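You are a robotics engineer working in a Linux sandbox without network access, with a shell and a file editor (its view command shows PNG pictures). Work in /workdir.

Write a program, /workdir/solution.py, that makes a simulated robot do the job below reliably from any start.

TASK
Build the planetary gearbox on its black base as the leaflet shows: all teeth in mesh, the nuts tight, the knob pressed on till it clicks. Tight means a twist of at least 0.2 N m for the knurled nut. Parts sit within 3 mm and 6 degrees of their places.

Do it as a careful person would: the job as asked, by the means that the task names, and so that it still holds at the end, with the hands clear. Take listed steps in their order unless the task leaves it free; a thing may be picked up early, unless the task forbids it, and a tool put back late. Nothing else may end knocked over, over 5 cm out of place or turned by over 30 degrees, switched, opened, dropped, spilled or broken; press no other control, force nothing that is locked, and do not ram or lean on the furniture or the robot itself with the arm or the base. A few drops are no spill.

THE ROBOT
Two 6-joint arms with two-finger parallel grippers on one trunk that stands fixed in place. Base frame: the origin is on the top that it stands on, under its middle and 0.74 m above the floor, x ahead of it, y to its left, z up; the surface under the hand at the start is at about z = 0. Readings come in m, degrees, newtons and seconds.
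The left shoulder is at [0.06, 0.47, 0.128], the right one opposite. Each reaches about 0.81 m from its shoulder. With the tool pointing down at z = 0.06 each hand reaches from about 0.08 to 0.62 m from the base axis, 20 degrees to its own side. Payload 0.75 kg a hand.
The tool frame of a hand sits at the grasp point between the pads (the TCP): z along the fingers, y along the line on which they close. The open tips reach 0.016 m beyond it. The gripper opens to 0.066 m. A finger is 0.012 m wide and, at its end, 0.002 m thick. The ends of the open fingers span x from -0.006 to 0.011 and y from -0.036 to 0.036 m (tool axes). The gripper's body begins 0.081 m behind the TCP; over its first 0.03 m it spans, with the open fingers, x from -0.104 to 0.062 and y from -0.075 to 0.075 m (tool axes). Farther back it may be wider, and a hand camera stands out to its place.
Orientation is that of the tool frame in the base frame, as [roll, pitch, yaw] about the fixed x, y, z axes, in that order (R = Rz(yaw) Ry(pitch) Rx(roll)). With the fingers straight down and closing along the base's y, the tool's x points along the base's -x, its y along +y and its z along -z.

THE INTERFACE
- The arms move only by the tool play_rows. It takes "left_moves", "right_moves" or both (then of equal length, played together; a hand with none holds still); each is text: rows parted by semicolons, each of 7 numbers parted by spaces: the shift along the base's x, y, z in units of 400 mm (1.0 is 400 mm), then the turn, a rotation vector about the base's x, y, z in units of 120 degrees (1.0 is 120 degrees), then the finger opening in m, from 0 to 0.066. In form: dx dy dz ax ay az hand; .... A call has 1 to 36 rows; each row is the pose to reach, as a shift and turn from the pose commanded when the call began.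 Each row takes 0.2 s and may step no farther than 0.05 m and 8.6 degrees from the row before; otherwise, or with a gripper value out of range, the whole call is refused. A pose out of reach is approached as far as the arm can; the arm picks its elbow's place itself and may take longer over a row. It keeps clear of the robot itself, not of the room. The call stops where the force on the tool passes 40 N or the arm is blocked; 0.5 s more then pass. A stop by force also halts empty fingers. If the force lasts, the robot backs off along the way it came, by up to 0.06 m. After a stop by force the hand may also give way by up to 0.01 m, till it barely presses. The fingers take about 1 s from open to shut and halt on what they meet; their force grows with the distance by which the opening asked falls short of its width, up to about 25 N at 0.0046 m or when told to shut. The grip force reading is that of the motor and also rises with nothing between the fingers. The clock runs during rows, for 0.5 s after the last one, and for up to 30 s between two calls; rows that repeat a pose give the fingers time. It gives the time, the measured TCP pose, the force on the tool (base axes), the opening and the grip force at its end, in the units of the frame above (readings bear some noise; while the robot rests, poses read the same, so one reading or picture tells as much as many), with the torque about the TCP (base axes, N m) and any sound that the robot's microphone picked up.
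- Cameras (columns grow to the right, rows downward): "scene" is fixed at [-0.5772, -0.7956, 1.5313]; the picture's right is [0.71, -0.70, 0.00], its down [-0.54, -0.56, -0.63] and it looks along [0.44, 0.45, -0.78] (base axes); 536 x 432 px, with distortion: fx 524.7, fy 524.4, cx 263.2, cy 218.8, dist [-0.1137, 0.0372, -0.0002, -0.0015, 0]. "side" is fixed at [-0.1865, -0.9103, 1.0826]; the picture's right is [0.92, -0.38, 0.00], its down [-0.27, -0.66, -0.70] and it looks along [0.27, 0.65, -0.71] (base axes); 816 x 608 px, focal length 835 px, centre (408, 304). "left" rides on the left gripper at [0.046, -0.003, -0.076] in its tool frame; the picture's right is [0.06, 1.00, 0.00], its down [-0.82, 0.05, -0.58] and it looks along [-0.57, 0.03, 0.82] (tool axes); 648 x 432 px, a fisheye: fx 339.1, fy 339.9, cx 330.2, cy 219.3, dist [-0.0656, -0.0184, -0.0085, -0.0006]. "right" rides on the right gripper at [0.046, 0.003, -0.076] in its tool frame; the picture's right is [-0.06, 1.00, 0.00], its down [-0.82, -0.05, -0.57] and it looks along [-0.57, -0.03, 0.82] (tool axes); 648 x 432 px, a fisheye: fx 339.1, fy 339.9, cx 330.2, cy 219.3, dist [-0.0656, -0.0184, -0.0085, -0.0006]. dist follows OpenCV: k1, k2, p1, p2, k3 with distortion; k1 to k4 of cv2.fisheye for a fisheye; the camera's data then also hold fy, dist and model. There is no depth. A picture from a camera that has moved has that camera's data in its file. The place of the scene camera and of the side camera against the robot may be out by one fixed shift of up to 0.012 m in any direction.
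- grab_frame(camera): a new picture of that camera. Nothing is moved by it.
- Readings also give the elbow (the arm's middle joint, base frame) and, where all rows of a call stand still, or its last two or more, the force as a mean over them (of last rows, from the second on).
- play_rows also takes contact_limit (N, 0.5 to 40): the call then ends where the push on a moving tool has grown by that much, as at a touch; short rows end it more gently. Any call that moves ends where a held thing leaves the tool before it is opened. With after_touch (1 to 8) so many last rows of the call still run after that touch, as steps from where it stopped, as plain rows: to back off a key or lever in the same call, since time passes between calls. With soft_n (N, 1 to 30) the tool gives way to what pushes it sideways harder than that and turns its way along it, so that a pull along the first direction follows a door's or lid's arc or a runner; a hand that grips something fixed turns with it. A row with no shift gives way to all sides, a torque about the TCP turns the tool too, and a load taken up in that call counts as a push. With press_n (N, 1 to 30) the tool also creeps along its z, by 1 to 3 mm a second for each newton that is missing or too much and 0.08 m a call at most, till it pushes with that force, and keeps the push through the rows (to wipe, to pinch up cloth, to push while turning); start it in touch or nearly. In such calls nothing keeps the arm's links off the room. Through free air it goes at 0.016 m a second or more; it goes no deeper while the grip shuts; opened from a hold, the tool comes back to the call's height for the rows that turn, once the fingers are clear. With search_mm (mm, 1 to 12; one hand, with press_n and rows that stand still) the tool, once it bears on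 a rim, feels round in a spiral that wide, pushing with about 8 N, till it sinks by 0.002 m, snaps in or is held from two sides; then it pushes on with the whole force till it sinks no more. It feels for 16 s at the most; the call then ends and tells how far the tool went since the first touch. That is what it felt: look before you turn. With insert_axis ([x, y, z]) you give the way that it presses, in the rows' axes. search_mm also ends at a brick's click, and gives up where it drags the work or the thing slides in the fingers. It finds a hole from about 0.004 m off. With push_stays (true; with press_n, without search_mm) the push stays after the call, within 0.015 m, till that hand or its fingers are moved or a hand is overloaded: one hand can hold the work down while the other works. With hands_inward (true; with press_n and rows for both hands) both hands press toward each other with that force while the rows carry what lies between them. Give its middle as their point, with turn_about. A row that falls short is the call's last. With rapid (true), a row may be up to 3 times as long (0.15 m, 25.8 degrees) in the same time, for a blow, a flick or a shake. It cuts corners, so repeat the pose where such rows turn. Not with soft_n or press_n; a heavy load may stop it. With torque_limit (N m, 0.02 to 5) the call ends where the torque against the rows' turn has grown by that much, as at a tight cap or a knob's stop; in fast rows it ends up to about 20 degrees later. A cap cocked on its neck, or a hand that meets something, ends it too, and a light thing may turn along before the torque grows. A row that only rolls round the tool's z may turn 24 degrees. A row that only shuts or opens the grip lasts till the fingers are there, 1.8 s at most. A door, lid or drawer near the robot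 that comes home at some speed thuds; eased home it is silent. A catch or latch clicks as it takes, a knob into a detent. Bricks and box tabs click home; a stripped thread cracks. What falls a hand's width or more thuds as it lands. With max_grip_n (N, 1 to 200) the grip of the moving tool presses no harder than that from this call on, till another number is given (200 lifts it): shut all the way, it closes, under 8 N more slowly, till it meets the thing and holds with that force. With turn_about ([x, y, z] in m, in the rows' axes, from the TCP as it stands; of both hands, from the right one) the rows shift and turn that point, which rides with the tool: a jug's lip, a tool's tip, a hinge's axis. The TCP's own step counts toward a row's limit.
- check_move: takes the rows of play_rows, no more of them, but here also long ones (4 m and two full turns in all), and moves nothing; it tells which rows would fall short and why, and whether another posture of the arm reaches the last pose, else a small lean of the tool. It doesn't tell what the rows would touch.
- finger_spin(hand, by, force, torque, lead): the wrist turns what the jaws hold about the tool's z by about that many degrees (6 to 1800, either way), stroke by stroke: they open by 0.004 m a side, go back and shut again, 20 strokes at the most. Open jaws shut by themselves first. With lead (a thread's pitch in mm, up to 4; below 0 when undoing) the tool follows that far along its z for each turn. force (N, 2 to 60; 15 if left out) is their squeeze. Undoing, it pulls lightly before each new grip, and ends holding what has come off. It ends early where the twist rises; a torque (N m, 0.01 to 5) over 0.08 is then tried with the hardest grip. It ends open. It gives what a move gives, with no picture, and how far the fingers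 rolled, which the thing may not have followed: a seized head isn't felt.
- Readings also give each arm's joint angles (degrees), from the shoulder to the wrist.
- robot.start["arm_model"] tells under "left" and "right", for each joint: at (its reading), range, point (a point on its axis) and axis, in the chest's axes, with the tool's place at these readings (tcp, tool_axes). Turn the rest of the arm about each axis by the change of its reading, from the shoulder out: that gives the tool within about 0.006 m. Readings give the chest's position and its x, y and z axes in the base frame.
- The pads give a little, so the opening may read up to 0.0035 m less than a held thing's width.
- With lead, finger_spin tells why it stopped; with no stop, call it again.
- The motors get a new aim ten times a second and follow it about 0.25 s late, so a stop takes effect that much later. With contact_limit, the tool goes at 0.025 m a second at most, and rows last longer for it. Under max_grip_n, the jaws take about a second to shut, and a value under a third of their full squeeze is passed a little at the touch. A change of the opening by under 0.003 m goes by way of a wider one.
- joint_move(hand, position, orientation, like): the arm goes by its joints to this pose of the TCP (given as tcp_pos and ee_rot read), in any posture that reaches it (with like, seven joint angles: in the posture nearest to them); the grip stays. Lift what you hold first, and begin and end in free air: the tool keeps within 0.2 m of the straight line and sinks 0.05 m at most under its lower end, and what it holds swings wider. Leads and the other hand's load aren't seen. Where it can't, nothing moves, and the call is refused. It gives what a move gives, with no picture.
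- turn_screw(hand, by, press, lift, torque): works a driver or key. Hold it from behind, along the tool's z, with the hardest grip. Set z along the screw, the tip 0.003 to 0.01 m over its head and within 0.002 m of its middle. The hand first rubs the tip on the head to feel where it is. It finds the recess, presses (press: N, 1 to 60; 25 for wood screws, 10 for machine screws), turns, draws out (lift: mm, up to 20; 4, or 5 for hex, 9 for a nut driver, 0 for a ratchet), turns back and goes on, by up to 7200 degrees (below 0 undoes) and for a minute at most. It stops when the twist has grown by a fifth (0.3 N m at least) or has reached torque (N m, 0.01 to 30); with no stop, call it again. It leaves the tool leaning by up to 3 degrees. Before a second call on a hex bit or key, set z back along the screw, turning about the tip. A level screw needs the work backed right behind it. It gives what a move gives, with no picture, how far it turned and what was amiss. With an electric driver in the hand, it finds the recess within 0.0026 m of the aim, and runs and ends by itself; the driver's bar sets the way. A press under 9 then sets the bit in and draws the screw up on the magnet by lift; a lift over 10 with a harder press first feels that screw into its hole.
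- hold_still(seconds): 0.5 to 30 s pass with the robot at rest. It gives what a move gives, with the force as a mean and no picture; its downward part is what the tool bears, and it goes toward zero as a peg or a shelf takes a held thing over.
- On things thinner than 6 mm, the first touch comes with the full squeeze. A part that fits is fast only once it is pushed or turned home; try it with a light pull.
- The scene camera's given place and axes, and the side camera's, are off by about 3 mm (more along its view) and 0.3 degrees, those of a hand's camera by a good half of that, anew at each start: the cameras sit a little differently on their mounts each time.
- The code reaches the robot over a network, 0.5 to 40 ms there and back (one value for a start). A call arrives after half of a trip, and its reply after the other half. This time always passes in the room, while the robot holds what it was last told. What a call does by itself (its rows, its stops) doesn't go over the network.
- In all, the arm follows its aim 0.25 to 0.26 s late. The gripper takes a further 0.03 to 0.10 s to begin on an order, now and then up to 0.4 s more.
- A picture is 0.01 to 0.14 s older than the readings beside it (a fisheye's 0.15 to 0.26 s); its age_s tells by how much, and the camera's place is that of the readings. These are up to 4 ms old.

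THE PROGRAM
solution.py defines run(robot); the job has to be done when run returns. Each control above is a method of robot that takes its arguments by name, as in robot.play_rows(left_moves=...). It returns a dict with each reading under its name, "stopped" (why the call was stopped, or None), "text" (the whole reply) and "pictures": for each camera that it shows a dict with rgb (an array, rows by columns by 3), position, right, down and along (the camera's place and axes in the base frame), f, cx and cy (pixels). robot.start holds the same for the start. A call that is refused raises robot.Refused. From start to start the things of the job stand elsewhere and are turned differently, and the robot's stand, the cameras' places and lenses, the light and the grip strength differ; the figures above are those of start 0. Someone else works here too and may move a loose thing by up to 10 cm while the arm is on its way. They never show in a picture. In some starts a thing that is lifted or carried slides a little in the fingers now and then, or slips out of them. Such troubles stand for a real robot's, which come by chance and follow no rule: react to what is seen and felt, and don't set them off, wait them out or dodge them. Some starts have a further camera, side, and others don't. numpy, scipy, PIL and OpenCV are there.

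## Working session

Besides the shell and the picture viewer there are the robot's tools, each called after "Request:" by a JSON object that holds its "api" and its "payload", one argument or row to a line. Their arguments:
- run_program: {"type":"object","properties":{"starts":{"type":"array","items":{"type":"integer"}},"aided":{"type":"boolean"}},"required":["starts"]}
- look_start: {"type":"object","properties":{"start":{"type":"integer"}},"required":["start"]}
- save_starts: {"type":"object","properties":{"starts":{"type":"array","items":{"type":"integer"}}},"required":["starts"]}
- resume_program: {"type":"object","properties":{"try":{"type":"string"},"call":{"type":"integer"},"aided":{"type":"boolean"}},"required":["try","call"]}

Start 0 reads:
t: 0.0
left_tcp_pos: [0.3433, 0.2999, 0.2552]
left_ee_rot: [179.7, -0.5, -180.0]
left_force: [0.3, -0.5, -0.3]
left_wrist_torque: [0.01, -0.07, 0.03]
left_opening: 0.0661
left_grasp_force: 0.1
left_joint angles: [31.0, -4.9, 0.0, 90.5, 0.0, 95.0, 30.9]
left_elbow: [0.0923, 0.4536, 0.4321]
right_tcp_pos: [0.2902, -0.0171, 0.2532]
right_ee_rot: [-179.5, -0.3, -179.9]
right_force: [0.8, 0.9, 0.4]
right_wrist_torque: [-0.05, 0.01, -0.02]
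right_opening: 0.0659
right_grasp_force: 0.2
right_joint angles: [63.0, 42.9, 0.0, 18.2, 0.1, 119.6, 62.9]
right_elbow: [0.1731, -0.2501, 0.3099]
chest position: [-0.0001, -0.0002, 0.1279]
chest axes: [[1.0, 0.0004, 0.0], [-0.0004, 1.0, 0.0], [0.0, 0.0, 1.0]]
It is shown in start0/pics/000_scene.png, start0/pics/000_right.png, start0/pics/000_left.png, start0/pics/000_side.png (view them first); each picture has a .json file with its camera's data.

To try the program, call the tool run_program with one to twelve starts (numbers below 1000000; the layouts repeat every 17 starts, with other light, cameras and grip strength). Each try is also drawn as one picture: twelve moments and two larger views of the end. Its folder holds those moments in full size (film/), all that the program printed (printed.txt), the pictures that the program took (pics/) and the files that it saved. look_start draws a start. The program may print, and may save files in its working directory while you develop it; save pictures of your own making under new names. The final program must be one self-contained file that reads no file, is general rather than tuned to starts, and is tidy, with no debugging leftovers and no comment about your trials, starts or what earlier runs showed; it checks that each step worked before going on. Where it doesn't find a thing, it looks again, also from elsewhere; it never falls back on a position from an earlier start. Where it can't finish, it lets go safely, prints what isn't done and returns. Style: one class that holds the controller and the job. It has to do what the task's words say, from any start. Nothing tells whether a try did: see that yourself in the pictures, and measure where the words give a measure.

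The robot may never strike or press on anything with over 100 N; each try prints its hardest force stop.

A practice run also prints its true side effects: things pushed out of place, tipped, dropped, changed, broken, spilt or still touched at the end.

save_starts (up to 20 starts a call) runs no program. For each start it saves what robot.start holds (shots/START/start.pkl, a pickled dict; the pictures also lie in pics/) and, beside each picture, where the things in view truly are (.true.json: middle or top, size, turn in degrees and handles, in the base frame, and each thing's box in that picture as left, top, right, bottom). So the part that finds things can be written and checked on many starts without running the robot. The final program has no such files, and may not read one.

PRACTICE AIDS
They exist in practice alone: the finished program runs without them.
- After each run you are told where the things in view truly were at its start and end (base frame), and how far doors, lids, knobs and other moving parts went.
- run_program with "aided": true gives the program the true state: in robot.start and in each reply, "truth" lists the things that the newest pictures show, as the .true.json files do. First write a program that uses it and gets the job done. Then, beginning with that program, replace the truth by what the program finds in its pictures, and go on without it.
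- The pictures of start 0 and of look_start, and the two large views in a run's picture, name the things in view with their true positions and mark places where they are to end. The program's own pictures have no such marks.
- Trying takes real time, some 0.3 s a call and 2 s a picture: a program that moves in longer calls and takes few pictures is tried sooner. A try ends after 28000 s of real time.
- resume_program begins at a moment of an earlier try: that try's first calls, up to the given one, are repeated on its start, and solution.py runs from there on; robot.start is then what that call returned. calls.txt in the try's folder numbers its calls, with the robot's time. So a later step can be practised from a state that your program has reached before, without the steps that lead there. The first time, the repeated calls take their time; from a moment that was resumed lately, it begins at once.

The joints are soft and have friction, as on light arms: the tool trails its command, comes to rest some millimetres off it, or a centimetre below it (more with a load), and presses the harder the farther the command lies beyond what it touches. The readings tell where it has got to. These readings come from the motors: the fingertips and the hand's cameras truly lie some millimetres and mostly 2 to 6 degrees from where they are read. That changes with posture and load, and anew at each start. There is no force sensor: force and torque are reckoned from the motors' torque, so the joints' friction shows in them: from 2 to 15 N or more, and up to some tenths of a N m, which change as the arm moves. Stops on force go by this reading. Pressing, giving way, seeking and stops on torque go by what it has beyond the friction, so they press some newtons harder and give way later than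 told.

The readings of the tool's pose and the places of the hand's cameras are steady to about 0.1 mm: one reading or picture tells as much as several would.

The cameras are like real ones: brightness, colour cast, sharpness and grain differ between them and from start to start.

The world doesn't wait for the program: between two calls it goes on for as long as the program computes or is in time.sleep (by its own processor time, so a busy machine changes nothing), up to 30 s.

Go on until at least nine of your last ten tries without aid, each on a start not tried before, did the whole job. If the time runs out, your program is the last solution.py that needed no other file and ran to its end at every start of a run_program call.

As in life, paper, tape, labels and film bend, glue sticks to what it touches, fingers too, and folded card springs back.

```bash
cd /workdir; ls -laR . | head -60; nproc; free -g; python3 -c "import cv2, scipy, numpy; print(cv2.__version__, scipy.__version__, numpy.__version__)"; for f in start0/pics/*.json; do echo $f; cat $f; echo; done
```

```text
.:
total 16
drwxr-xr-x  4 agent agent 4096 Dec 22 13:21 .
drwxr-xr-x 22 root  root  4096 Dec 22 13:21 ..
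drwxr-xr-x  2 agent agent 4096 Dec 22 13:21 pics
drwxr-xr-x  3 agent agent 4096 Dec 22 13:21 start0

./pics:
total 8
drwxr-xr-x 2 agent agent 4096 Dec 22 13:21 .
drwxr-xr-x 4 agent agent 4096 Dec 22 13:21 ..

./start0:
total 12
drwxr-xr-x 3 agent agent 4096 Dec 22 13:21 .
drwxr-xr-x 4 agent agent 4096 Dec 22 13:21 ..
drwxr-xr-x 2 agent agent 4096 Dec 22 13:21 pics

./start0/pics:
total 1656
drwxr-xr-x 2 agent agent   4096 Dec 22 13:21 .
drwxr-xr-x 3 agent agent   4096 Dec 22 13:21 ..
-rw-r--r-- 1 agent agent    277 Jan  1  1970 000_left.json
-rw-r--r-- 1 agent agent 325078 Jan  1  1970 000_left.png
-rw-r--r-- 1 agent agent    277 Jan  1  1970 000_right.json
-rw-r--r-- 1 agent agent 373388 Jan  1  1970 000_right.png
-rw-r--r-- 1 agent agent    279 Jan  1  1970 000_scene.json
-rw-r--r-- 1 agent agent 313060 Jan  1  1970 000_scene.png
-rw-r--r-- 1 agent agent    200 Jan  1  1970 000_side.json
-rw-r--r-- 1 agent agent 649432 Jan  1  1970 000_side.png
2
               total        used        free      shared  buff/cache   available
Mem:               3           0           3           0           0           3
Swap:              0           0           0
4.12.0 1.16.1 2.3.5
start0/pics/000_left.json
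{"position": [0.2974, 0.2968, 0.3308], "right": [-0.0586, 0.9982, 0.0071], "down": [0.8209, 0.0442, 0.5694], "along": [0.5681, 0.0392, -0.8221], "f": 339.1, "cx": 330.2, "cy": 219.3, "fy": 339.9, "dist": [-0.0656, -0.0184, -0.0085, -0.0006], "model": "fisheye", "age_s": 0.253}
start0/pics/000_right.json
{"position": [0.2444, -0.015, 0.3298], "right": [0.0581, 0.9983, -0.0085], "down": [0.8196, -0.0428, 0.5714], "along": [0.57, -0.0402, -0.8207], "f": 339.1, "cx": 330.2, "cy": 219.3, "fy": 339.9, "dist": [-0.0656, -0.0184, -0.0085, -0.0006], "model": "fisheye", "age_s": 0.223}
start0/pics/000_scene.json
{"position": [-0.5772, -0.7956, 1.5313], "right": [0.7136, -0.7005, 0.0], "down": [-0.5448, -0.555, -0.6286], "along": [0.4403, 0.4486, -0.7777], "f": 524.7, "cx": 263.2, "cy": 218.8, "fy": 524.4, "dist": [-0.1137, 0.0372, -0.0002, -0.0015, 0], "model": "radial", "age_s": 0.031}
start0/pics/000_side.json
{"position": [-0.1865, -0.9103, 1.0826], "right": [0.9243, -0.3818, 0.0], "down": [-0.2717, -0.6579, -0.7024], "along": [0.2681, 0.6492, -0.7118], "f": 835.2, "cx": 408.0, "cy": 304.0, "age_s": 0.042}
```

View /workdir/start0/pics/000_scene.png

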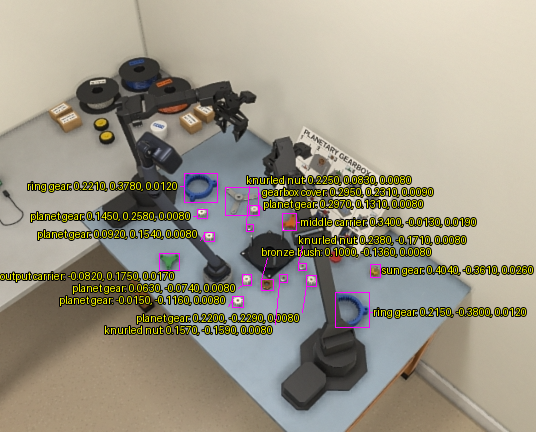

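View /workdir/start0/pics/000_right.png

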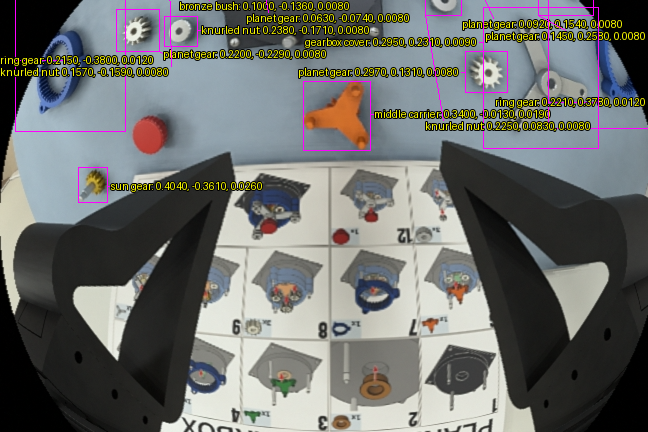

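View /workdir/start0/pics/000_left.png

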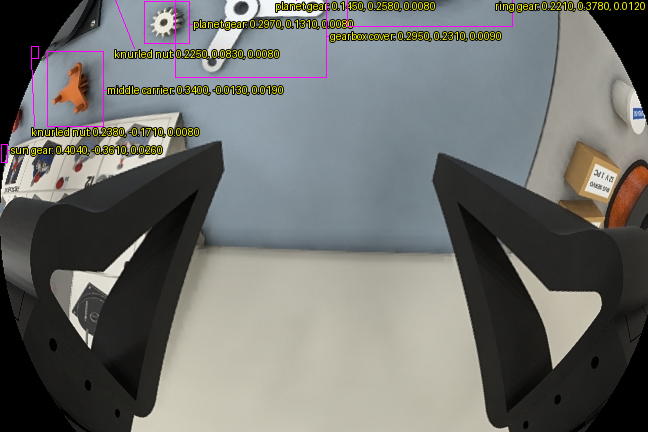

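View /workdir/start0/pics/000_side.png

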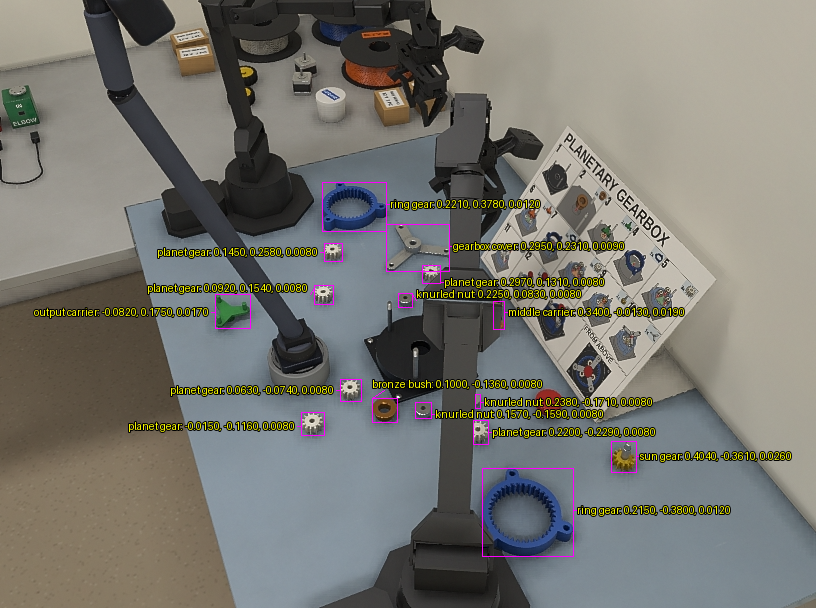

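Request:
{"api": "save_starts", "payload": {
  "starts": [0,1,2,3,4,5,6,7,8,9,10,11,12,13,14,15,16]
}}

```text
shots/0: start.pkl, pics/000_scene.true.json, pics/000_right.true.json, pics/000_left.true.json, pics/000_side.true.json
shots/1: start.pkl, pics/000_scene.true.json, pics/000_right.true.json, pics/000_left.true.json, pics/000_side.true.json
shots/2: start.pkl, pics/000_scene.true.json, pics/000_right.true.json, pics/000_left.true.json, pics/000_side.true.json
shots/3: start.pkl, pics/000_scene.true.json, pics/000_right.true.json, pics/000_left.true.json, pics/000_side.true.json
shots/4: start.pkl, pics/000_scene.true.json, pics/000_right.true.json, pics/000_left.true.json, pics/000_side.true.json
shots/5: start.pkl, pics/000_scene.true.json, pics/000_right.true.json, pics/000_left.true.json, pics/000_side.true.json
shots/6: start.pkl, pics/000_scene.true.json, pics/000_right.true.json, pics/000_left.true.json, pics/000_side.true.json
shots/7: start.pkl, pics/000_scene.true.json, pics/000_right.true.json, pics/000_left.true.json, pics/000_side.true.json
shots/8: start.pkl, pics/000_scene.true.json, pics/000_right.true.json, pics/000_left.true.json, pics/000_side.true.json
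shots/9: start.pkl, pics/000_scene.true.json, pics/000_right.true.json, pics/000_left.true.json, pics/000_side.true.json
shots/10: start.pkl, pics/000_scene.true.json, pics/000_right.true.json, pics/000_left.true.json, pics/000_side.true.json
shots/11: start.pkl, pics/000_scene.true.json, pics/000_right.true.json, pics/000_left.true.json, pics/000_side.true.json
shots/12: start.pkl, pics/000_scene.true.json, pics/000_right.true.json, pics/000_left.true.json, pics/000_side.true.json
shots/13: start.pkl, pics/000_scene.true.json, pics/000_right.true.json, pics/000_left.true.json, pics/000_side.true.json
shots/14: start.pkl, pics/000_scene.true.json, pics/000_right.true.json, pics/000_left.true.json, pics/000_side.true.json
shots/15: start.pkl, pics/000_scene.true.json, pics/000_right.true.json, pics/000_left.true.json, pics/000_side.true.json
shots/16: start.pkl, pics/000_scene.true.json, pics/000_right.true.json, pics/000_left.true.json, pics/000_side.true.json
```

```bash
cd /workdir; ls shots/0 shots/0/pics; cat shots/0/pics/000_side.true.json; echo; python3 -c "
import pickle
d=pickle.load(open('shots/0/start.pkl','rb'))
for k,v in d.items():
    if k=='pictures':
        for c,p in v.items(): print(c,{kk:(vv if kk!='rgb' else vv.shape) for kk,vv in p.items()})
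    else: print(k,v)
"
```

```text
shots/0:
pics
start.pkl

shots/0/pics:
000_left.json
000_left.png
000_left.true.json
000_right.json
000_right.png
000_right.true.json
000_scene.json
000_scene.png
000_scene.true.json
000_side.json
000_side.png
000_side.true.json
{"time_s": 0.0, "things": [{"name": "bronze bush", "centre": [0.1, -0.136, 0.008], "size": [0.04, 0.04, 0.016], "yaw": -148.0, "tilt": 0, "foot_top_z": [0.0, 0.016], "box": [372, 398, 397, 422]}, {"name": "output carrier", "centre": [-0.082, 0.175, 0.017], "size": [0.061, 0.068, 0.034], "yaw": 107.0, "tilt": 0, "foot_top_z": [0.0, 0.035], "box": [215, 294, 250, 328]}, {"name": "middle carrier", "centre": [0.34, -0.013, 0.019], "size": [0.061, 0.068, 0.038], "yaw": 155.0, "tilt": 0, "foot_top_z": [0.0, 0.038], "box": [493, 301, 504, 329]}, {"name": "planet gear", "centre": [0.092, 0.154, 0.008], "size": [0.034, 0.034, 0.016], "yaw": 130.0, "tilt": 0, "foot_top_z": [0.0, 0.016], "box": [314, 285, 333, 304]}, {"name": "planet gear", "centre": [0.145, 0.258, 0.008], "size": [0.034, 0.034, 0.016], "yaw": -30.0, "tilt": 0, "foot_top_z": [0.0, 0.016], "box": [324, 243, 342, 261]}, {"name": "planet gear", "centre": [0.297, 0.131, 0.008], "size": [0.034, 0.034, 0.016], "yaw": 176.0, "tilt": 0, "foot_top_z": [0.0, 0.016], "box": [422, 265, 440, 283]}, {"name": "planet gear", "centre": [0.063, -0.074, 0.008], "size": [0.034, 0.034, 0.016], "yaw": -2.0, "tilt": 0, "foot_top_z": [0.0, 0.016], "box": [340, 379, 361, 401]}, {"name": "planet gear", "centre": [-0.015, -0.116, 0.008], "size": [0.034, 0.034, 0.016], "yaw": -28.0, "tilt": 0, "foot_top_z": [0.0, 0.016], "box": [301, 412, 324, 435]}, {"name": "planet gear", "centre": [0.22, -0.229, 0.008], "size": [0.034, 0.034, 0.016], "yaw": 107.0, "tilt": 0, "foot_top_z": [0.0, 0.016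], "box": [473, 420, 488, 444]}, {"name": "ring gear", "centre": [0.221, 0.378, 0.012], "size": [0.131, 0.13, 0.024], "yaw": -1.0, "tilt": 0, "foot_top_z": [0.0, 0.024], "box": [322, 182, 386, 231]}, {"name": "ring gear", "centre": [0.215, -0.38, 0.012], "size": [0.131, 0.13, 0.024], "yaw": -15.0, "tilt": 0, "foot_top_z": [0.0, 0.024], "box": [482, 468, 573, 556]}, {"name": "sun gear", "centre": [0.404, -0.361, 0.026], "size": [0.034, 0.034, 0.051], "yaw": 142.0, "tilt": 0, "foot_top_z": [0.0, 0.051], "box": [611, 441, 636, 472]}, {"name": "gearbox cover", "centre": [0.295, 0.231, 0.009], "size": [0.134, 0.119, 0.018], "yaw": -1.0, "tilt": 0, "foot_top_z": [0.0, 0.018], "box": [386, 224, 449, 271]}, {"name": "knurled nut", "centre": [0.238, -0.171, 0.008], "size": [0.026, 0.026, 0.016], "yaw": 25.0, "tilt": 0, "foot_top_z": [0.0, 0.016], "box": [475, 394, 480, 408]}, {"name": "knurled nut", "centre": [0.225, 0.083, 0.008], "size": [0.026, 0.026, 0.016], "yaw": 148.0, "tilt": 0, "foot_top_z": [0.0, 0.016], "box": [398, 293, 412, 307]}, {"name": "knurled nut", "centre": [0.157, -0.159, 0.008], "size": [0.026, 0.026, 0.016], "yaw": 2.0, "tilt": 0, "foot_top_z": [0.0, 0.016], "box": [415, 402, 431, 418]}]}
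stopped None
text t: 0.0
left_tcp_pos: [0.3433, 0.2999, 0.2552]
left_ee_rot: [179.7, -0.5, -180.0]
left_force: [0.3, -0.5, -0.3]
left_wrist_torque: [0.01, -0.07, 0.03]
left_opening: 0.0661
left_grasp_force: 0.1
left_joint angles: [31.0, -4.9, 0.0, 90.5, 0.0, 95.0, 30.9]
left_elbow: [0.0923, 0.4536, 0.4321]
right_tcp_pos: [0.2902, -0.0171, 0.2532]
right_ee_rot: [-179.5, -0.3, -179.9]
right_force: [0.8, 0.9, 0.4]
right_wrist_torque: [-0.05, 0.01, -0.02]
right_opening: 0.0659
right_grasp_force: 0.2
right_joint angles: [63.0, 42.9, 0.0, 18.2, 0.1, 119.6, 62.9]
right_elbow: [0.1731, -0.2501, 0.3099]
chest position: [-0.0001, -0.0002, 0.1279]
chest axes: [[1.0, 0.0004, 0.0], [-0.0004, 1.0, 0.0], [0.0, 0.0, 1.0]]
t 0.0
left_tcp_pos [0.3433, 0.2999, 0.2552]
left_ee_rot [179.7, -0.5, -180.0]
left_force [0.3, -0.5, -0.3]
left_wrist_torque [0.01, -0.07, 0.03]
left_opening 0.0661
left_grasp_force 0.1
left_joint angles [31.0, -4.9, 0.0, 90.5, 0.0, 95.0, 30.9]
left_elbow [0.0923, 0.4536, 0.4321]
right_tcp_pos [0.2902, -0.0171, 0.2532]
right_ee_rot [-179.5, -0.3, -179.9]
right_force [0.8, 0.9, 0.4]
right_wrist_torque [-0.05, 0.01, -0.02]
right_opening 0.0659
right_grasp_force 0.2
right_joint angles [63.0, 42.9, 0.0, 18.2, 0.1, 119.6, 62.9]
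right_elbow [0.1731, -0.2501, 0.3099]
chest position [-0.0001, -0.0002, 0.1279]
chest axes [[1.0, 0.0004, 0.0], [-0.0004, 1.0, 0.0], [0.0, 0.0, 1.0]]
scene {'position': array([-0.5772, -0.7956,  1.5313]), 'right': array([ 0.7136, -0.7005,  0.    ]), 'down': array([-0.5448, -0.555 , -0.6286]), 'along': array([ 0.4403,  0.4486, -0.7777]), 'f': 524.7, 'cx': 263.2, 'cy': 218.8, 'fy': 524.4, 'dist': array([-0.1137,  0.0372, -0.0002, -0.0015,  0.    ]), 'model': 'radial', 'age_s': 0.031, 'rgb': (432, 536, 3)}
right {'position': array([ 0.2444, -0.015 ,  0.3298]), 'right': array([ 0.0581,  0.9983, -0.0085]), 'down': array([ 0.8196, -0.0428,  0.5714]), 'along': array([ 0.57  , -0.0402, -0.8207]), 'f': 339.1, 'cx': 330.2, 'cy': 219.3, 'fy': 339.9, 'dist': array([-0.0656, -0.0184, -0.0085, -0.0006]), 'model': 'fisheye', 'age_s': 0.223, 'rgb': (432, 648, 3)}
left {'position': array([0.2974, 0.2968, 0.3308]), 'right': array([-0.0586,  0.9982,  0.0071]), 'down': array([0.8209, 0.0442, 0.5694]), 'along': array([ 0.5681,  0.0392, -0.8221]), 'f': 339.1, 'cx': 330.2, 'cy': 219.3, 'fy': 339.9, 'dist': array([-0.0656, -0.0184, -0.0085, -0.0006]), 'model': 'fisheye', 'age_s': 0.253, 'rgb': (432, 648, 3)}
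side {'position': array([-0.1865, -0.9103,  1.0826]), 'right': array([ 0.9243, -0.3818,  0.    ]), 'down': array([-0.2717, -0.6579, -0.7024]), 'along': array([ 0.2681,  0.6492, -0.7118]), 'f': 835.2, 'cx': 408.0, 'cy': 304.0, 'age_s': 0.042, 'rgb': (608, 816, 3)}
arm_model {'left': {'at': [31.03, -4.91, 0.0, 90.54, -0.02, 94.99, 30.94], 'range': [[-175.0, 175.0], [-104.0, 70.0], [0.0, 0.0], [2.0, 178.0], [-175.0, 175.0], [-105.0, 126.0], [-175.0, 175.0]], 'point': [[0.06, 0.47, -0.048], [0.06, 0.47, 0.0], [0.06, 0.47, 0.0], [0.0888, 0.4527, 0.304], [0.2597, 0.3499, 0.3193], [0.3452, 0.2985, 0.3269], [0.3442, 0.2991, 0.2222]], 'axis': [[0.0, 0.0, -1.0], [0.5155, 0.8569, 0.0], [0.0, 0.0, 0.0], [0.5155, 0.8569, 0.0], [-0.8544, 0.514, -0.0762], [0.5154, 0.8569, 0.0003], [0.009, -0.0058, 0.9999]], 'slides': [False, False, False, False, False, False, False], 'tcp': [0.3434, 0.2996, 0.1272], 'tool_axes': [[-1.0, 0.0007, 0.0083], [0.0007, 1.0, 0.0058], [-0.0082, 0.0058, -0.9999]]}, 'right': {'at': [63.02, 42.86, 0.0, 18.16, 0.1, 119.6, 62.9], 'range': [[-175.0, 175.0], [-104.0, 70.0], [0.0, 0.0], [2.0, 178.0], [-175.0, 175.0], [-105.0, 126.0], [-175.0, 175.0]], 'point': [[0.06, -0.47, -0.048], [0.06, -0.47, 0.0], [0.06, -0.47, 0.0], [0.1724, -0.2493, 0.1794], [0.2518, -0.0934, 0.2764], [0.2915, -0.0154, 0.3248], [0.2908, -0.0163, 0.2201]], 'axis': [[0.0, 0.0, 1.0], [-0.8911, 0.4537, 0.0], [0.0, 0.0, 0.0], [-0.8911, 0.4537, 0.0], [0.3969, 0.7795, 0.4846], [-0.8915, 0.453, 0.0016], [-0.0063, -0.0089, -0.9999]], 'slides': [False, False, False, False, False, False, False], 'tcp': [0.2903, -0.0172, 0.1251], 'tool_axes': [[-1.0, -0.0021, 0.0056], [-0.0021, 1.0, -0.0089], [-0.0055, -0.0089, -0.9999]]}}
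```

```bash
cd /workdir; python3 -c "
import cv2,numpy as np
for g in range(3):
    ims=[]
    for s in range(g*6,g*6+6):
        im=cv2.imread(f'shots/{min(s,16)}/pics/000_side.png')
        cv2.putText(im,str(s),(10,30),0,1,(0,0,255),2)
        ims.append(cv2.resize(im,(816,608)))
    cv2.imwrite(f'/tmp/m{g}.png',np.vstack([np.hstack(ims[0:2]),np.hstack(ims[2:4]),np.hstack(ims[4:6])]))
"; ls shots/*/pics/*.png | wc -l
```

```text
68
```

View /tmp/m0.png

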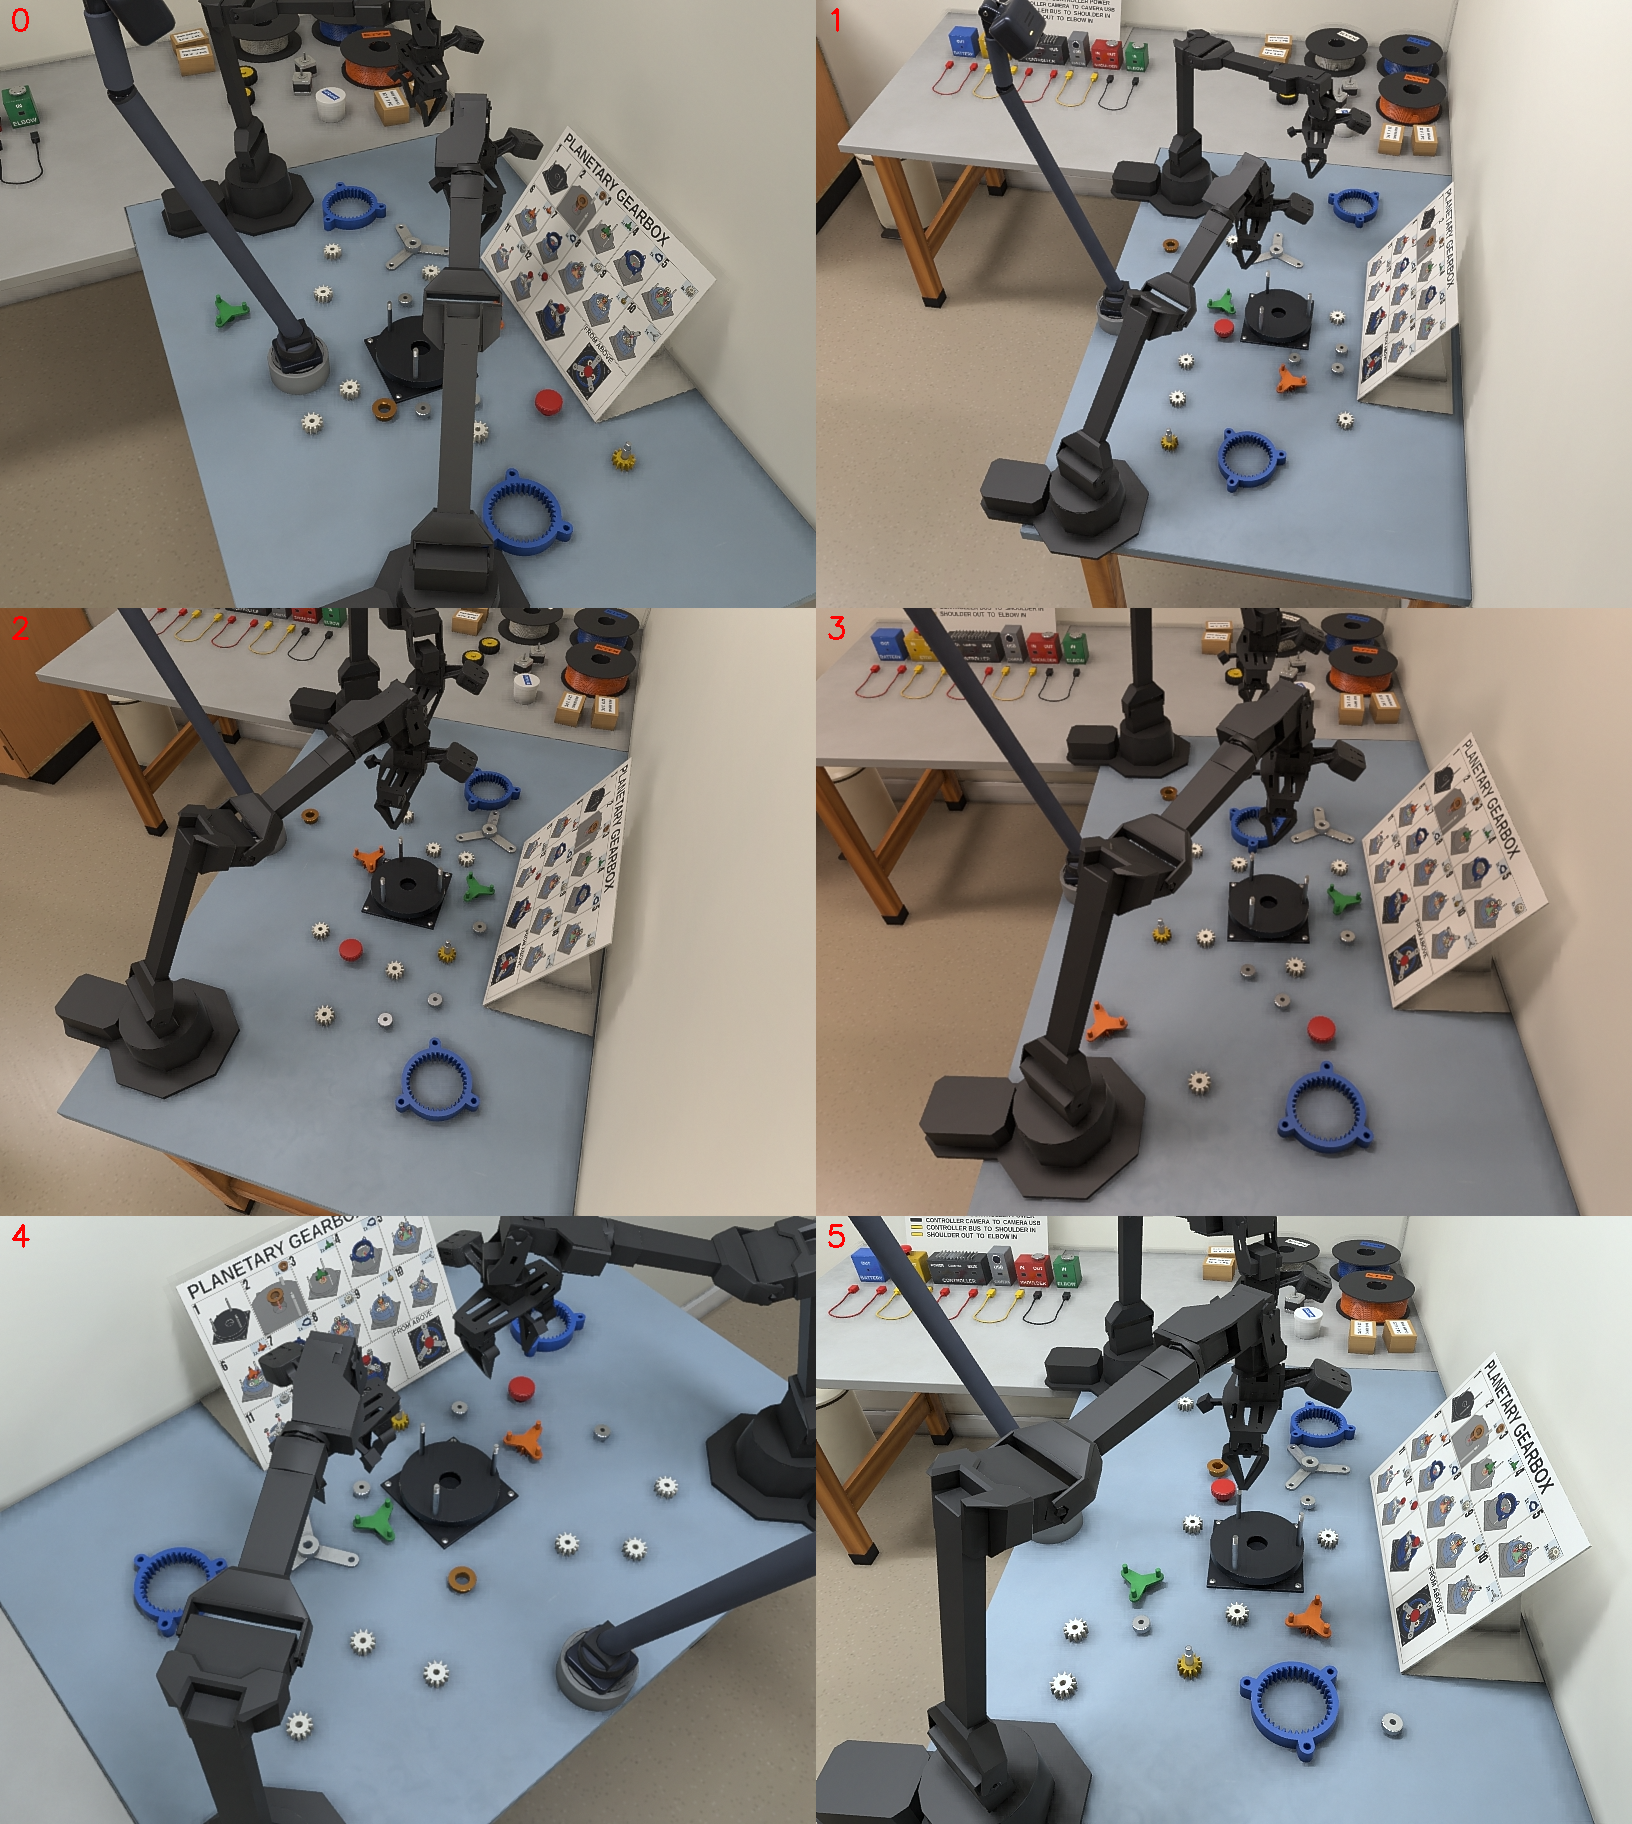

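```bash
cd /workdir; cat > /tmp/lay.py <<'E'
import json,glob,pickle
for s in range(17):
    T={}
    for f in glob.glob(f'shots/{s}/pics/*.true.json'):
        for t in json.load(open(f))['things']:
            T[(t['name'],tuple(t['centre']))]=t
    d=pickle.load(open(f'shots/{s}/start.pkl','rb'))
    print(s,len(T),d['left_tcp_pos'],d['right_tcp_pos'],d['scene']['position'],d['scene']['f'],'side' in d)
    if s in (0,1):
        for k in sorted(T): print('   ',k,T[k]['size'],T[k]['yaw'],{a:b for a,b in T[k].items() if a not in('name','centre','size','yaw','box')})
E
python3 /tmp/lay.py
```

```text
Traceback (most recent call last):
  File "/tmp/lay.py", line 8, in <module>
    print(s,len(T),d['left_tcp_pos'],d['right_tcp_pos'],d['scene']['position'],d['scene']['f'],'side' in d)
                                                        ~^^^^^^^^^
KeyError: 'scene'
```

```bash
cd /workdir; sed -i "s/d\['scene'\]/d['pictures']['scene']/g; s/'side' in d)/'side' in d['pictures'])/" /tmp/lay.py; python3 /tmp/lay.py
```

```text
0 16 [0.3433, 0.2999, 0.2552] [0.2902, -0.0171, 0.2532] [-0.5772 -0.7956  1.5313] 524.7 True
    ('bronze bush', (0.1, -0.136, 0.008)) [0.04, 0.04, 0.016] -148.0 {'tilt': 0, 'foot_top_z': [0.0, 0.016]}
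    ('gearbox cover', (0.295, 0.231, 0.009)) [0.134, 0.119, 0.018] -1.0 {'tilt': 0, 'foot_top_z': [0.0, 0.018]}
    ('knurled nut', (0.157, -0.159, 0.008)) [0.026, 0.026, 0.016] 2.0 {'tilt': 0, 'foot_top_z': [0.0, 0.016]}
    ('knurled nut', (0.225, 0.083, 0.008)) [0.026, 0.026, 0.016] 148.0 {'tilt': 0, 'foot_top_z': [0.0, 0.016]}
    ('knurled nut', (0.238, -0.171, 0.008)) [0.026, 0.026, 0.016] 25.0 {'tilt': 0, 'foot_top_z': [0.0, 0.016]}
    ('middle carrier', (0.34, -0.013, 0.019)) [0.061, 0.068, 0.038] 155.0 {'tilt': 0, 'foot_top_z': [0.0, 0.038]}
    ('output carrier', (-0.082, 0.175, 0.017)) [0.061, 0.068, 0.034] 107.0 {'tilt': 0, 'foot_top_z': [0.0, 0.035]}
    ('planet gear', (-0.015, -0.116, 0.008)) [0.034, 0.034, 0.016] -28.0 {'tilt': 0, 'foot_top_z': [0.0, 0.016]}
    ('planet gear', (0.063, -0.074, 0.008)) [0.034, 0.034, 0.016] -2.0 {'tilt': 0, 'foot_top_z': [0.0, 0.016]}
    ('planet gear', (0.092, 0.154, 0.008)) [0.034, 0.034, 0.016] 130.0 {'tilt': 0, 'foot_top_z': [0.0, 0.016]}
    ('planet gear', (0.145, 0.258, 0.008)) [0.034, 0.034, 0.016] -30.0 {'tilt': 0, 'foot_top_z': [0.0, 0.016]}
    ('planet gear', (0.22, -0.229, 0.008)) [0.034, 0.034, 0.016] 107.0 {'tilt': 0, 'foot_top_z': [0.0, 0.016]}
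    ('planet gear', (0.297, 0.131, 0.008)) [0.034, 0.034, 0.016] 176.0 {'tilt': 0, 'foot_top_z': [0.0, 0.016]}
    ('ring gear', (0.215, -0.38, 0.012)) [0.131, 0.13, 0.024] -15.0 {'tilt': 0, 'foot_top_z': [0.0, 0.024]}
    ('ring gear', (0.221, 0.378, 0.012)) [0.131, 0.13, 0.024] -1.0 {'tilt': 0, 'foot_top_z': [0.0, 0.024]}
    ('sun gear', (0.404, -0.361, 0.026)) [0.034, 0.034, 0.051] 142.0 {'tilt': 0, 'foot_top_z': [0.0, 0.051]}
1 16 [0.3831, 0.3016, 0.255] [0.2874, -0.0419, 0.2849] [-0.1972  0.6771  0.9052] 469.3 True
    ('bronze bush', (0.063, 0.25, 0.008)) [0.04, 0.04, 0.016] -175.0 {'tilt': 0, 'foot_top_z': [0.0, 0.016]}
    ('gearbox cover', (0.332, 0.263, 0.009)) [0.134, 0.119, 0.018] -118.0 {'tilt': 0, 'foot_top_z': [0.0, 0.018]}
    ('knurled nut', (0.396, -0.062, 0.008)) [0.026, 0.026, 0.016] -169.0 {'tilt': 0, 'foot_top_z': [0.0, 0.016]}
    ('knurled nut', (0.488, -0.075, 0.008)) [0.026, 0.026, 0.016] 30.0 {'tilt': 0, 'foot_top_z': [0.0, 0.016]}
    ('knurled nut', (0.493, -0.018, 0.008)) [0.026, 0.026, 0.016] 133.0 {'tilt': 0, 'foot_top_z': [0.0, 0.016]}
    ('middle carrier', (0.387, -0.137, 0.019)) [0.061, 0.068, 0.038] -120.0 {'tilt': 0, 'foot_top_z': [0.0, 0.038]}
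    ('output carrier', (0.223, 0.077, 0.017)) [0.061, 0.068, 0.034] 79.0 {'tilt': 0, 'foot_top_z': [0.0, 0.035]}
    ('planet gear', (0.136, 0.323, 0.008)) [0.034, 0.034, 0.016] 116.0 {'tilt': 0, 'foot_top_z': [0.0, 0.016]}
    ('planet gear', (0.17, -0.104, 0.008)) [0.034, 0.034, 0.016] 179.0 {'tilt': 0, 'foot_top_z': [0.0, 0.016]}
    ('planet gear', (0.172, -0.206, 0.008)) [0.034, 0.034, 0.016] 178.0 {'tilt': 0, 'foot_top_z': [0.0, 0.016]}
    ('planet gear', (0.209, 0.291, 0.008)) [0.034, 0.034, 0.016] -11.0 {'tilt': 0, 'foot_top_z': [0.0, 0.016]}
    ('planet gear', (0.478, 0.076, 0.008)) [0.034, 0.034, 0.016] -81.0 {'tilt': 0, 'foot_top_z': [0.0, 0.016]}
    ('planet gear', (0.512, -0.204, 0.008)) [0.034, 0.034, 0.016] -83.0 {'tilt': 0, 'foot_top_z': [0.0, 0.016]}
    ('ring gear', (0.326, -0.321, 0.012)) [0.131, 0.13, 0.024] 42.0 {'tilt': 0, 'foot_top_z': [0.0, 0.024]}
    ('ring gear', (0.488, 0.477, 0.012)) [0.131, 0.13, 0.024] 72.0 {'tilt': 0, 'foot_top_z': [0.0, 0.024]}
    ('sun gear', (0.177, -0.313, 0.026)) [0.034, 0.034, 0.051] -80.0 {'tilt': 0, 'foot_top_z': [0.0, 0.051]}
2 16 [0.3198, 0.1531, 0.2543] [0.3458, -0.0774, 0.253] [-0.2648 -0.6194  0.9579] 413.2 True
3 16 [0.3071, 0.1769, 0.3044] [0.3426, -0.0896, 0.253] [-0.2711  0.779   1.0744] 524.7 True
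4 16 [0.3132, 0.1655, 0.2541] [0.334, -0.1192, 0.2536] [-0.2078 -0.8657  1.2465] 524.7 True
5 16 [0.3239, 0.1441, 0.254] [0.329, -0.1314, 0.2547] [-0.5979 -1.0569  1.1827] 524.7 True
6 16 [0.3059, 0.1782, 0.2548] [0.3437, -0.086, 0.253] [-0.1435 -0.376   0.9249] 434.8 True
7 16 [0.308, 0.1749, 0.2546] [0.3465, -0.0733, 0.2529] [-0.311  -1.3954  1.0978] 524.7 True
8 16 [0.2742, 0.095, 0.2874] [0.3284, -0.1325, 0.2542] [-0.5042 -0.7113  1.5728] 524.7 True
9 16 [0.3348, 0.1155, 0.2536] [0.3118, -0.1681, 0.2547] [ 0.5429 -1.1544  0.9586] 524.7 True
10 16 [0.3259, 0.1398, 0.2544] [0.3128, -0.1674, 0.2843] [-0.1747  0.3725  0.936 ] 438.2 True
11 16 [0.3256, 0.1398, 0.2547] [0.3265, -0.1375, 0.2538] [-0.3592  0.5287  0.8242] 522.4 True
12 16 [0.309, 0.1729, 0.2549] [0.3464, -0.0742, 0.2524] [-0.1493 -0.5095  0.8788] 404.2 True
13 16 [0.3282, 0.1347, 0.2534] [0.3402, -0.1002, 0.2538] [-0.081 -0.591  1.003] 430.5 True
14 16 [0.3164, 0.1602, 0.2543] [0.3283, -0.1326, 0.2536] [-0.3352 -0.5784  1.2691] 524.7 True
15 16 [0.3732, 0.3507, 0.2554] [0.2896, -0.0333, 0.2782] [-0.3257  0.5824  1.2585] 524.7 True
16 16 [0.3454, 0.2369, 0.2551] [0.3477, -0.0682, 0.2552] [-0.4863 -1.1648  1.1541] 524.7 True
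```

View /tmp/m1.png

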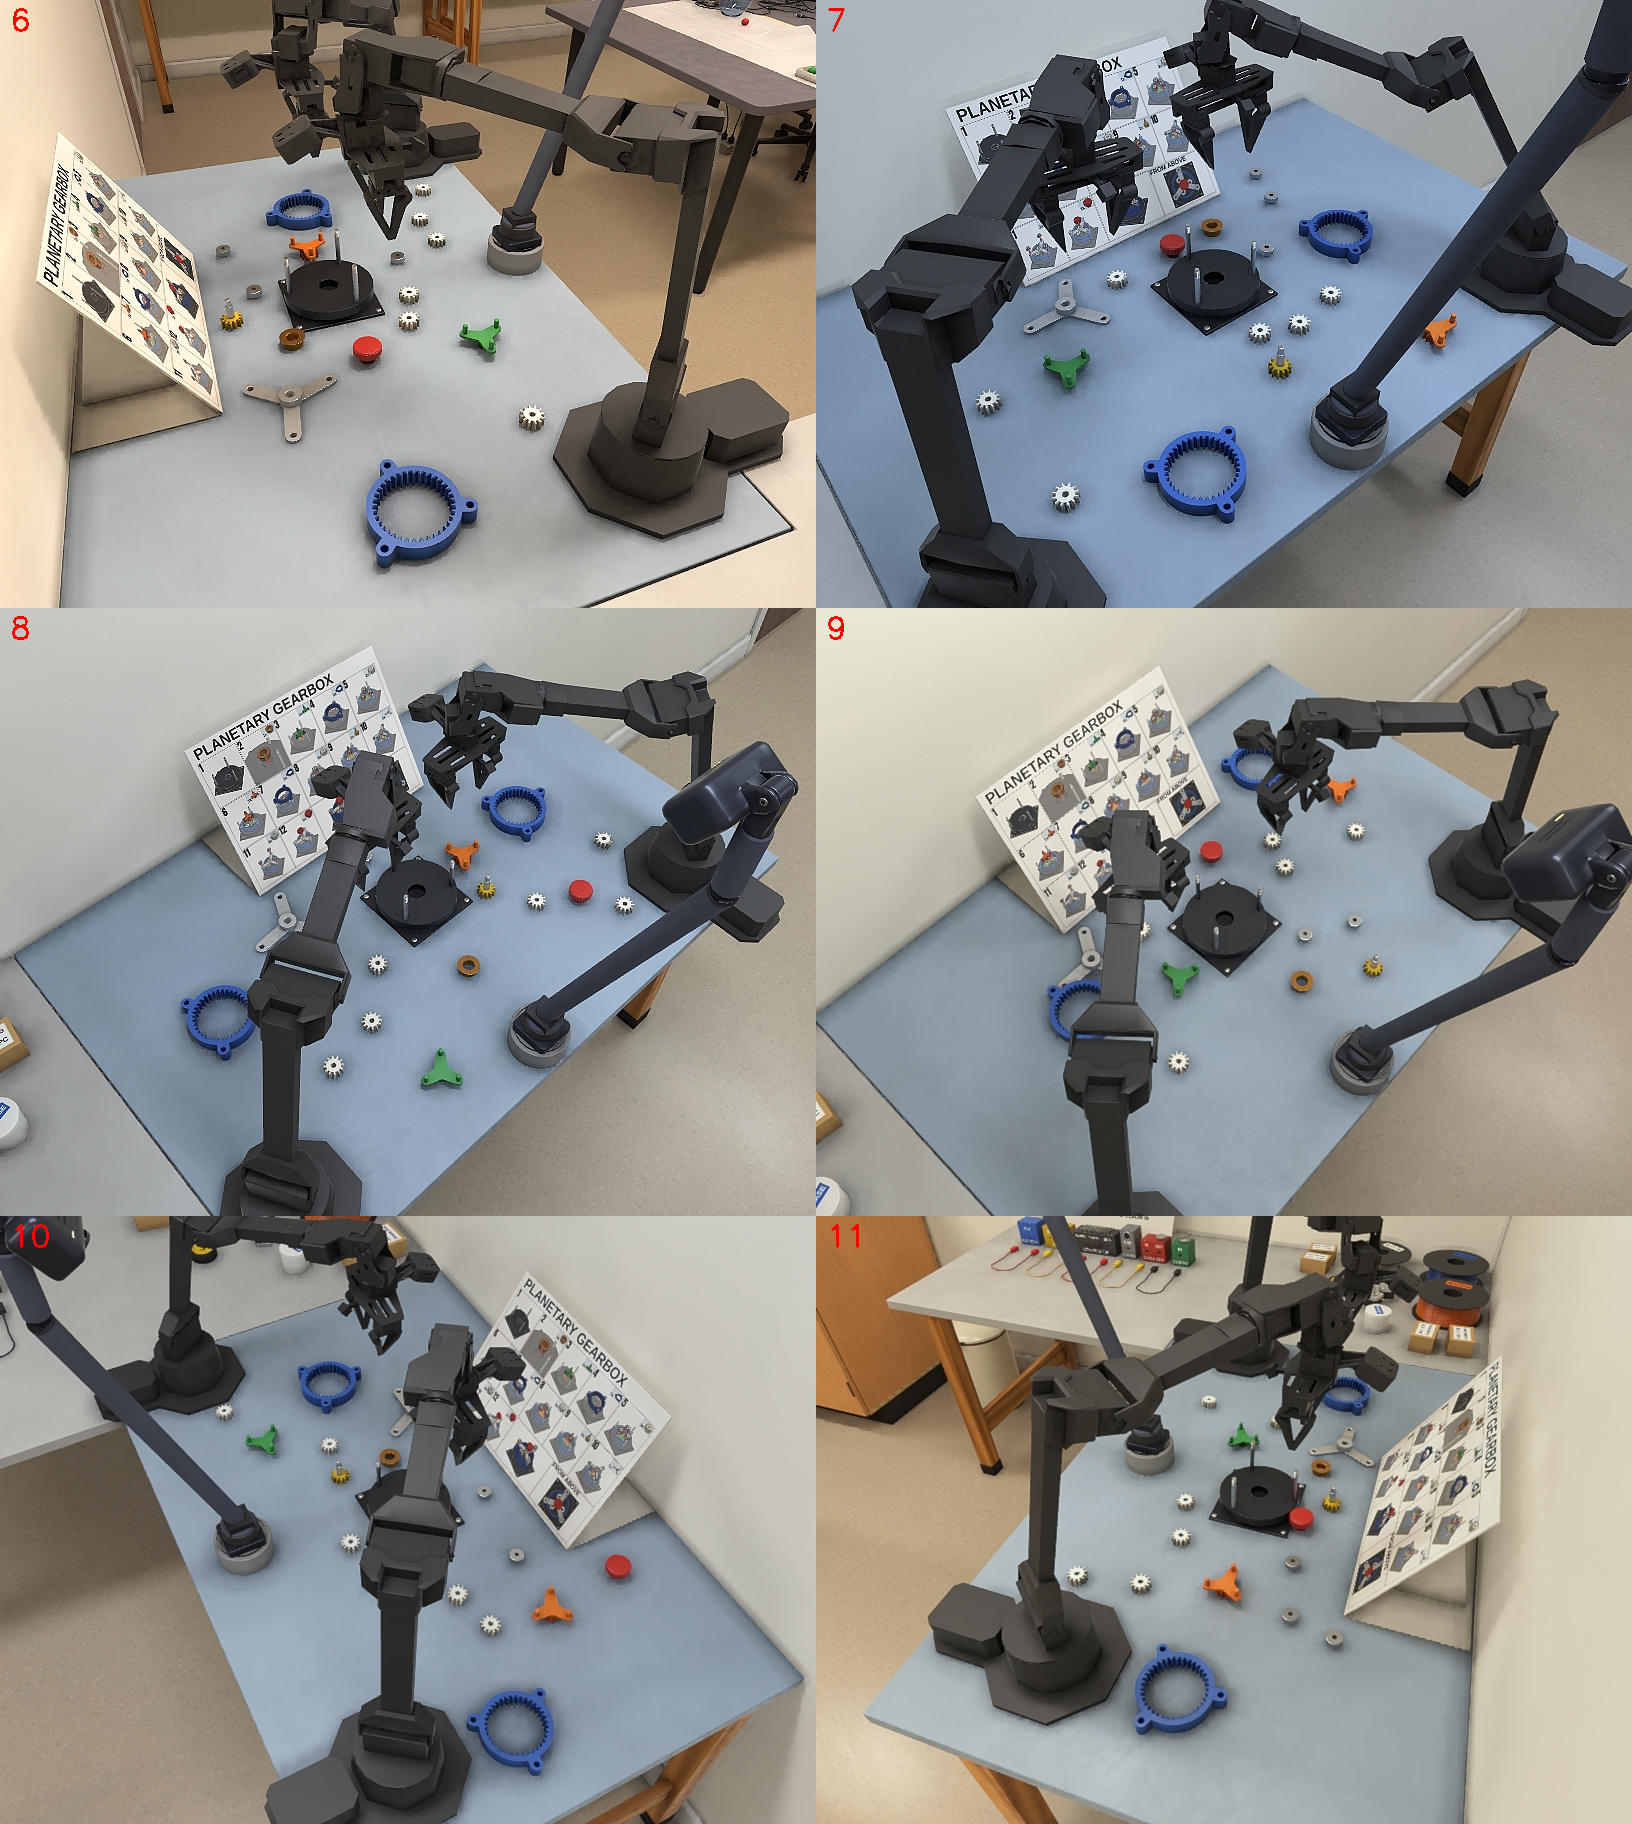

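```bash
cd /workdir; python3 -c "import matplotlib; print(matplotlib.__version__)"; python3 -c "import numba" ; python3 -c "import torch"; python3 -c "import mujoco"; which gcc g++; pip list 2>/dev/null | head -40; cat > /tmp/lay2.py <<'E'
import json,glob,pickle,cv2,numpy as np
col={'bronze bush':(20,100,160),'gearbox cover':(160,160,160),'knurled nut':(90,90,90),'middle carrier':(0,130,255),'output carrier':(0,180,0),'planet gear':(255,255,255),'ring gear':(200,60,0),'sun gear':(0,220,230)}
S=900
im=np.full((900,1300,3),(190,170,150),np.uint8)
def P(x,y): return (int(650-y*S),int(700-x*S))
for s in range(17):
    T={}
    for f in glob.glob(f'shots/{s}/pics/*.true.json'):
        for t in json.load(open(f))['things']:
            T[(t['name'],tuple(t['centre']))]=t
    L=list(T.values())
    gaps=[]
    for i,t in enumerate(L):
        cv2.circle(im,P(*t['centre'][:2]),5,col[t['name']],-1)
        cv2.putText(im,str(s),P(*t['centre'][:2]),0,0.35,(0,0,0))
        for u in L[:i]:
            gaps.append((round(np.hypot(t['centre'][0]-u['centre'][0],t['centre'][1]-u['centre'][1])-t['size'][0]/2-u['size'][0]/2,3),t['name'],u['name']))
    r=[min(np.hypot(t['centre'][0]-.06,t['centre'][1]-.47),np.hypot(t['centre'][0]-.06,t['centre'][1]+.47)) for t in L]
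    print(s,sorted(gaps)[0],round(min(r),3),round(max(r),3),round(min(np.hypot(*t['centre'][:2]) for t in L),3),set((t['name'],tuple(t['size'])) for t in L).__len__(), set(t['tilt'] for t in L),set(t['foot_top_z'][0] for t in L))
for y in(.47,-.47):
    for r in (.1,.2,.3,.4,.5,.6): cv2.circle(im,P(.06,y),int(r*S),(0,0,0),1)
cv2.circle(im,P(0,0),int(.045*S),(0,0,0),2)
cv2.imwrite('/tmp/lay.png',im)
E
python3 /tmp/lay2.py
```

```text
0 (np.float64(0.016), 'gearbox cover', 'planet gear') 0.179 0.536 0.097 8 {0} {0.0}
1 (np.float64(0.031), 'knurled nut', 'knurled nut') 0.165 0.626 0.199 8 {0} {0.0}
2 (np.float64(-0.015), 'gearbox cover', 'ring gear') 0.256 0.628 0.117 8 {0} {0.0}
3 (np.float64(-0.001), 'gearbox cover', 'ring gear') 0.159 0.615 0.195 8 {0} {0.0}
4 (np.float64(0.028), 'gearbox cover', 'output carrier') 0.181 0.591 0.2 8 {0} {0.0}
5 (np.float64(-0.019), 'gearbox cover', 'ring gear') 0.16 0.612 0.222 8 {0} {0.0}
6 (np.float64(0.035), 'planet gear', 'planet gear') 0.146 0.642 0.151 8 {0} {0.0}
7 (np.float64(0.031), 'planet gear', 'planet gear') 0.163 0.576 0.149 8 {0} {0.0}
8 (np.float64(0.042), 'sun gear', 'middle carrier') 0.151 0.602 0.17 8 {0} {0.0}
9 (np.float64(-0.049), 'gearbox cover', 'ring gear') 0.258 0.594 0.176 8 {0} {0.0}
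10 (np.float64(0.038), 'gearbox cover', 'ring gear') 0.138 0.539 0.185 8 {0} {0.0}
11 (np.float64(0.022), 'gearbox cover', 'bronze bush') 0.148 0.555 0.157 8 {0} {0.0}
12 (np.float64(0.06), 'knurled nut', 'bronze bush') 0.153 0.63 0.146 8 {0} {0.0}
13 (np.float64(0.032), 'knurled nut', 'middle carrier') 0.126 0.564 0.208 8 {0} {0.0}
14 (np.float64(-0.009), 'gearbox cover', 'ring gear') 0.143 0.567 0.116 8 {0} {0.0}
15 (np.float64(0.019), 'gearbox cover', 'ring gear') 0.154 0.624 0.218 8 {0} {0.0}
16 (np.float64(0.035), 'knurled nut', 'gearbox cover') 0.239 0.611 0.14 8 {0, 3} {0.0}Traceback (most recent call last):
  File "<string>", line 1, in <module>
    import matplotlib; print(matplotlib.__version__)
    ^^^^^^^^^^^^^^^^^
ModuleNotFoundError: No module named 'matplotlib'
Traceback (most recent call last):
  File "<string>", line 1, in <module>
    import numba
ModuleNotFoundError: No module named 'numba'
Traceback (most recent call last):
  File "<string>", line 1, in <module>
    import torch
ModuleNotFoundError: No module named 'torch'
which: no gcc in (/usr/local/sbin:/usr/local/bin:/usr/sbin:/usr/bin:/sbin:/bin)
which: no g++ in (/usr/local/sbin:/usr/local/bin:/usr/sbin:/usr/bin:/sbin:/bin)
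```

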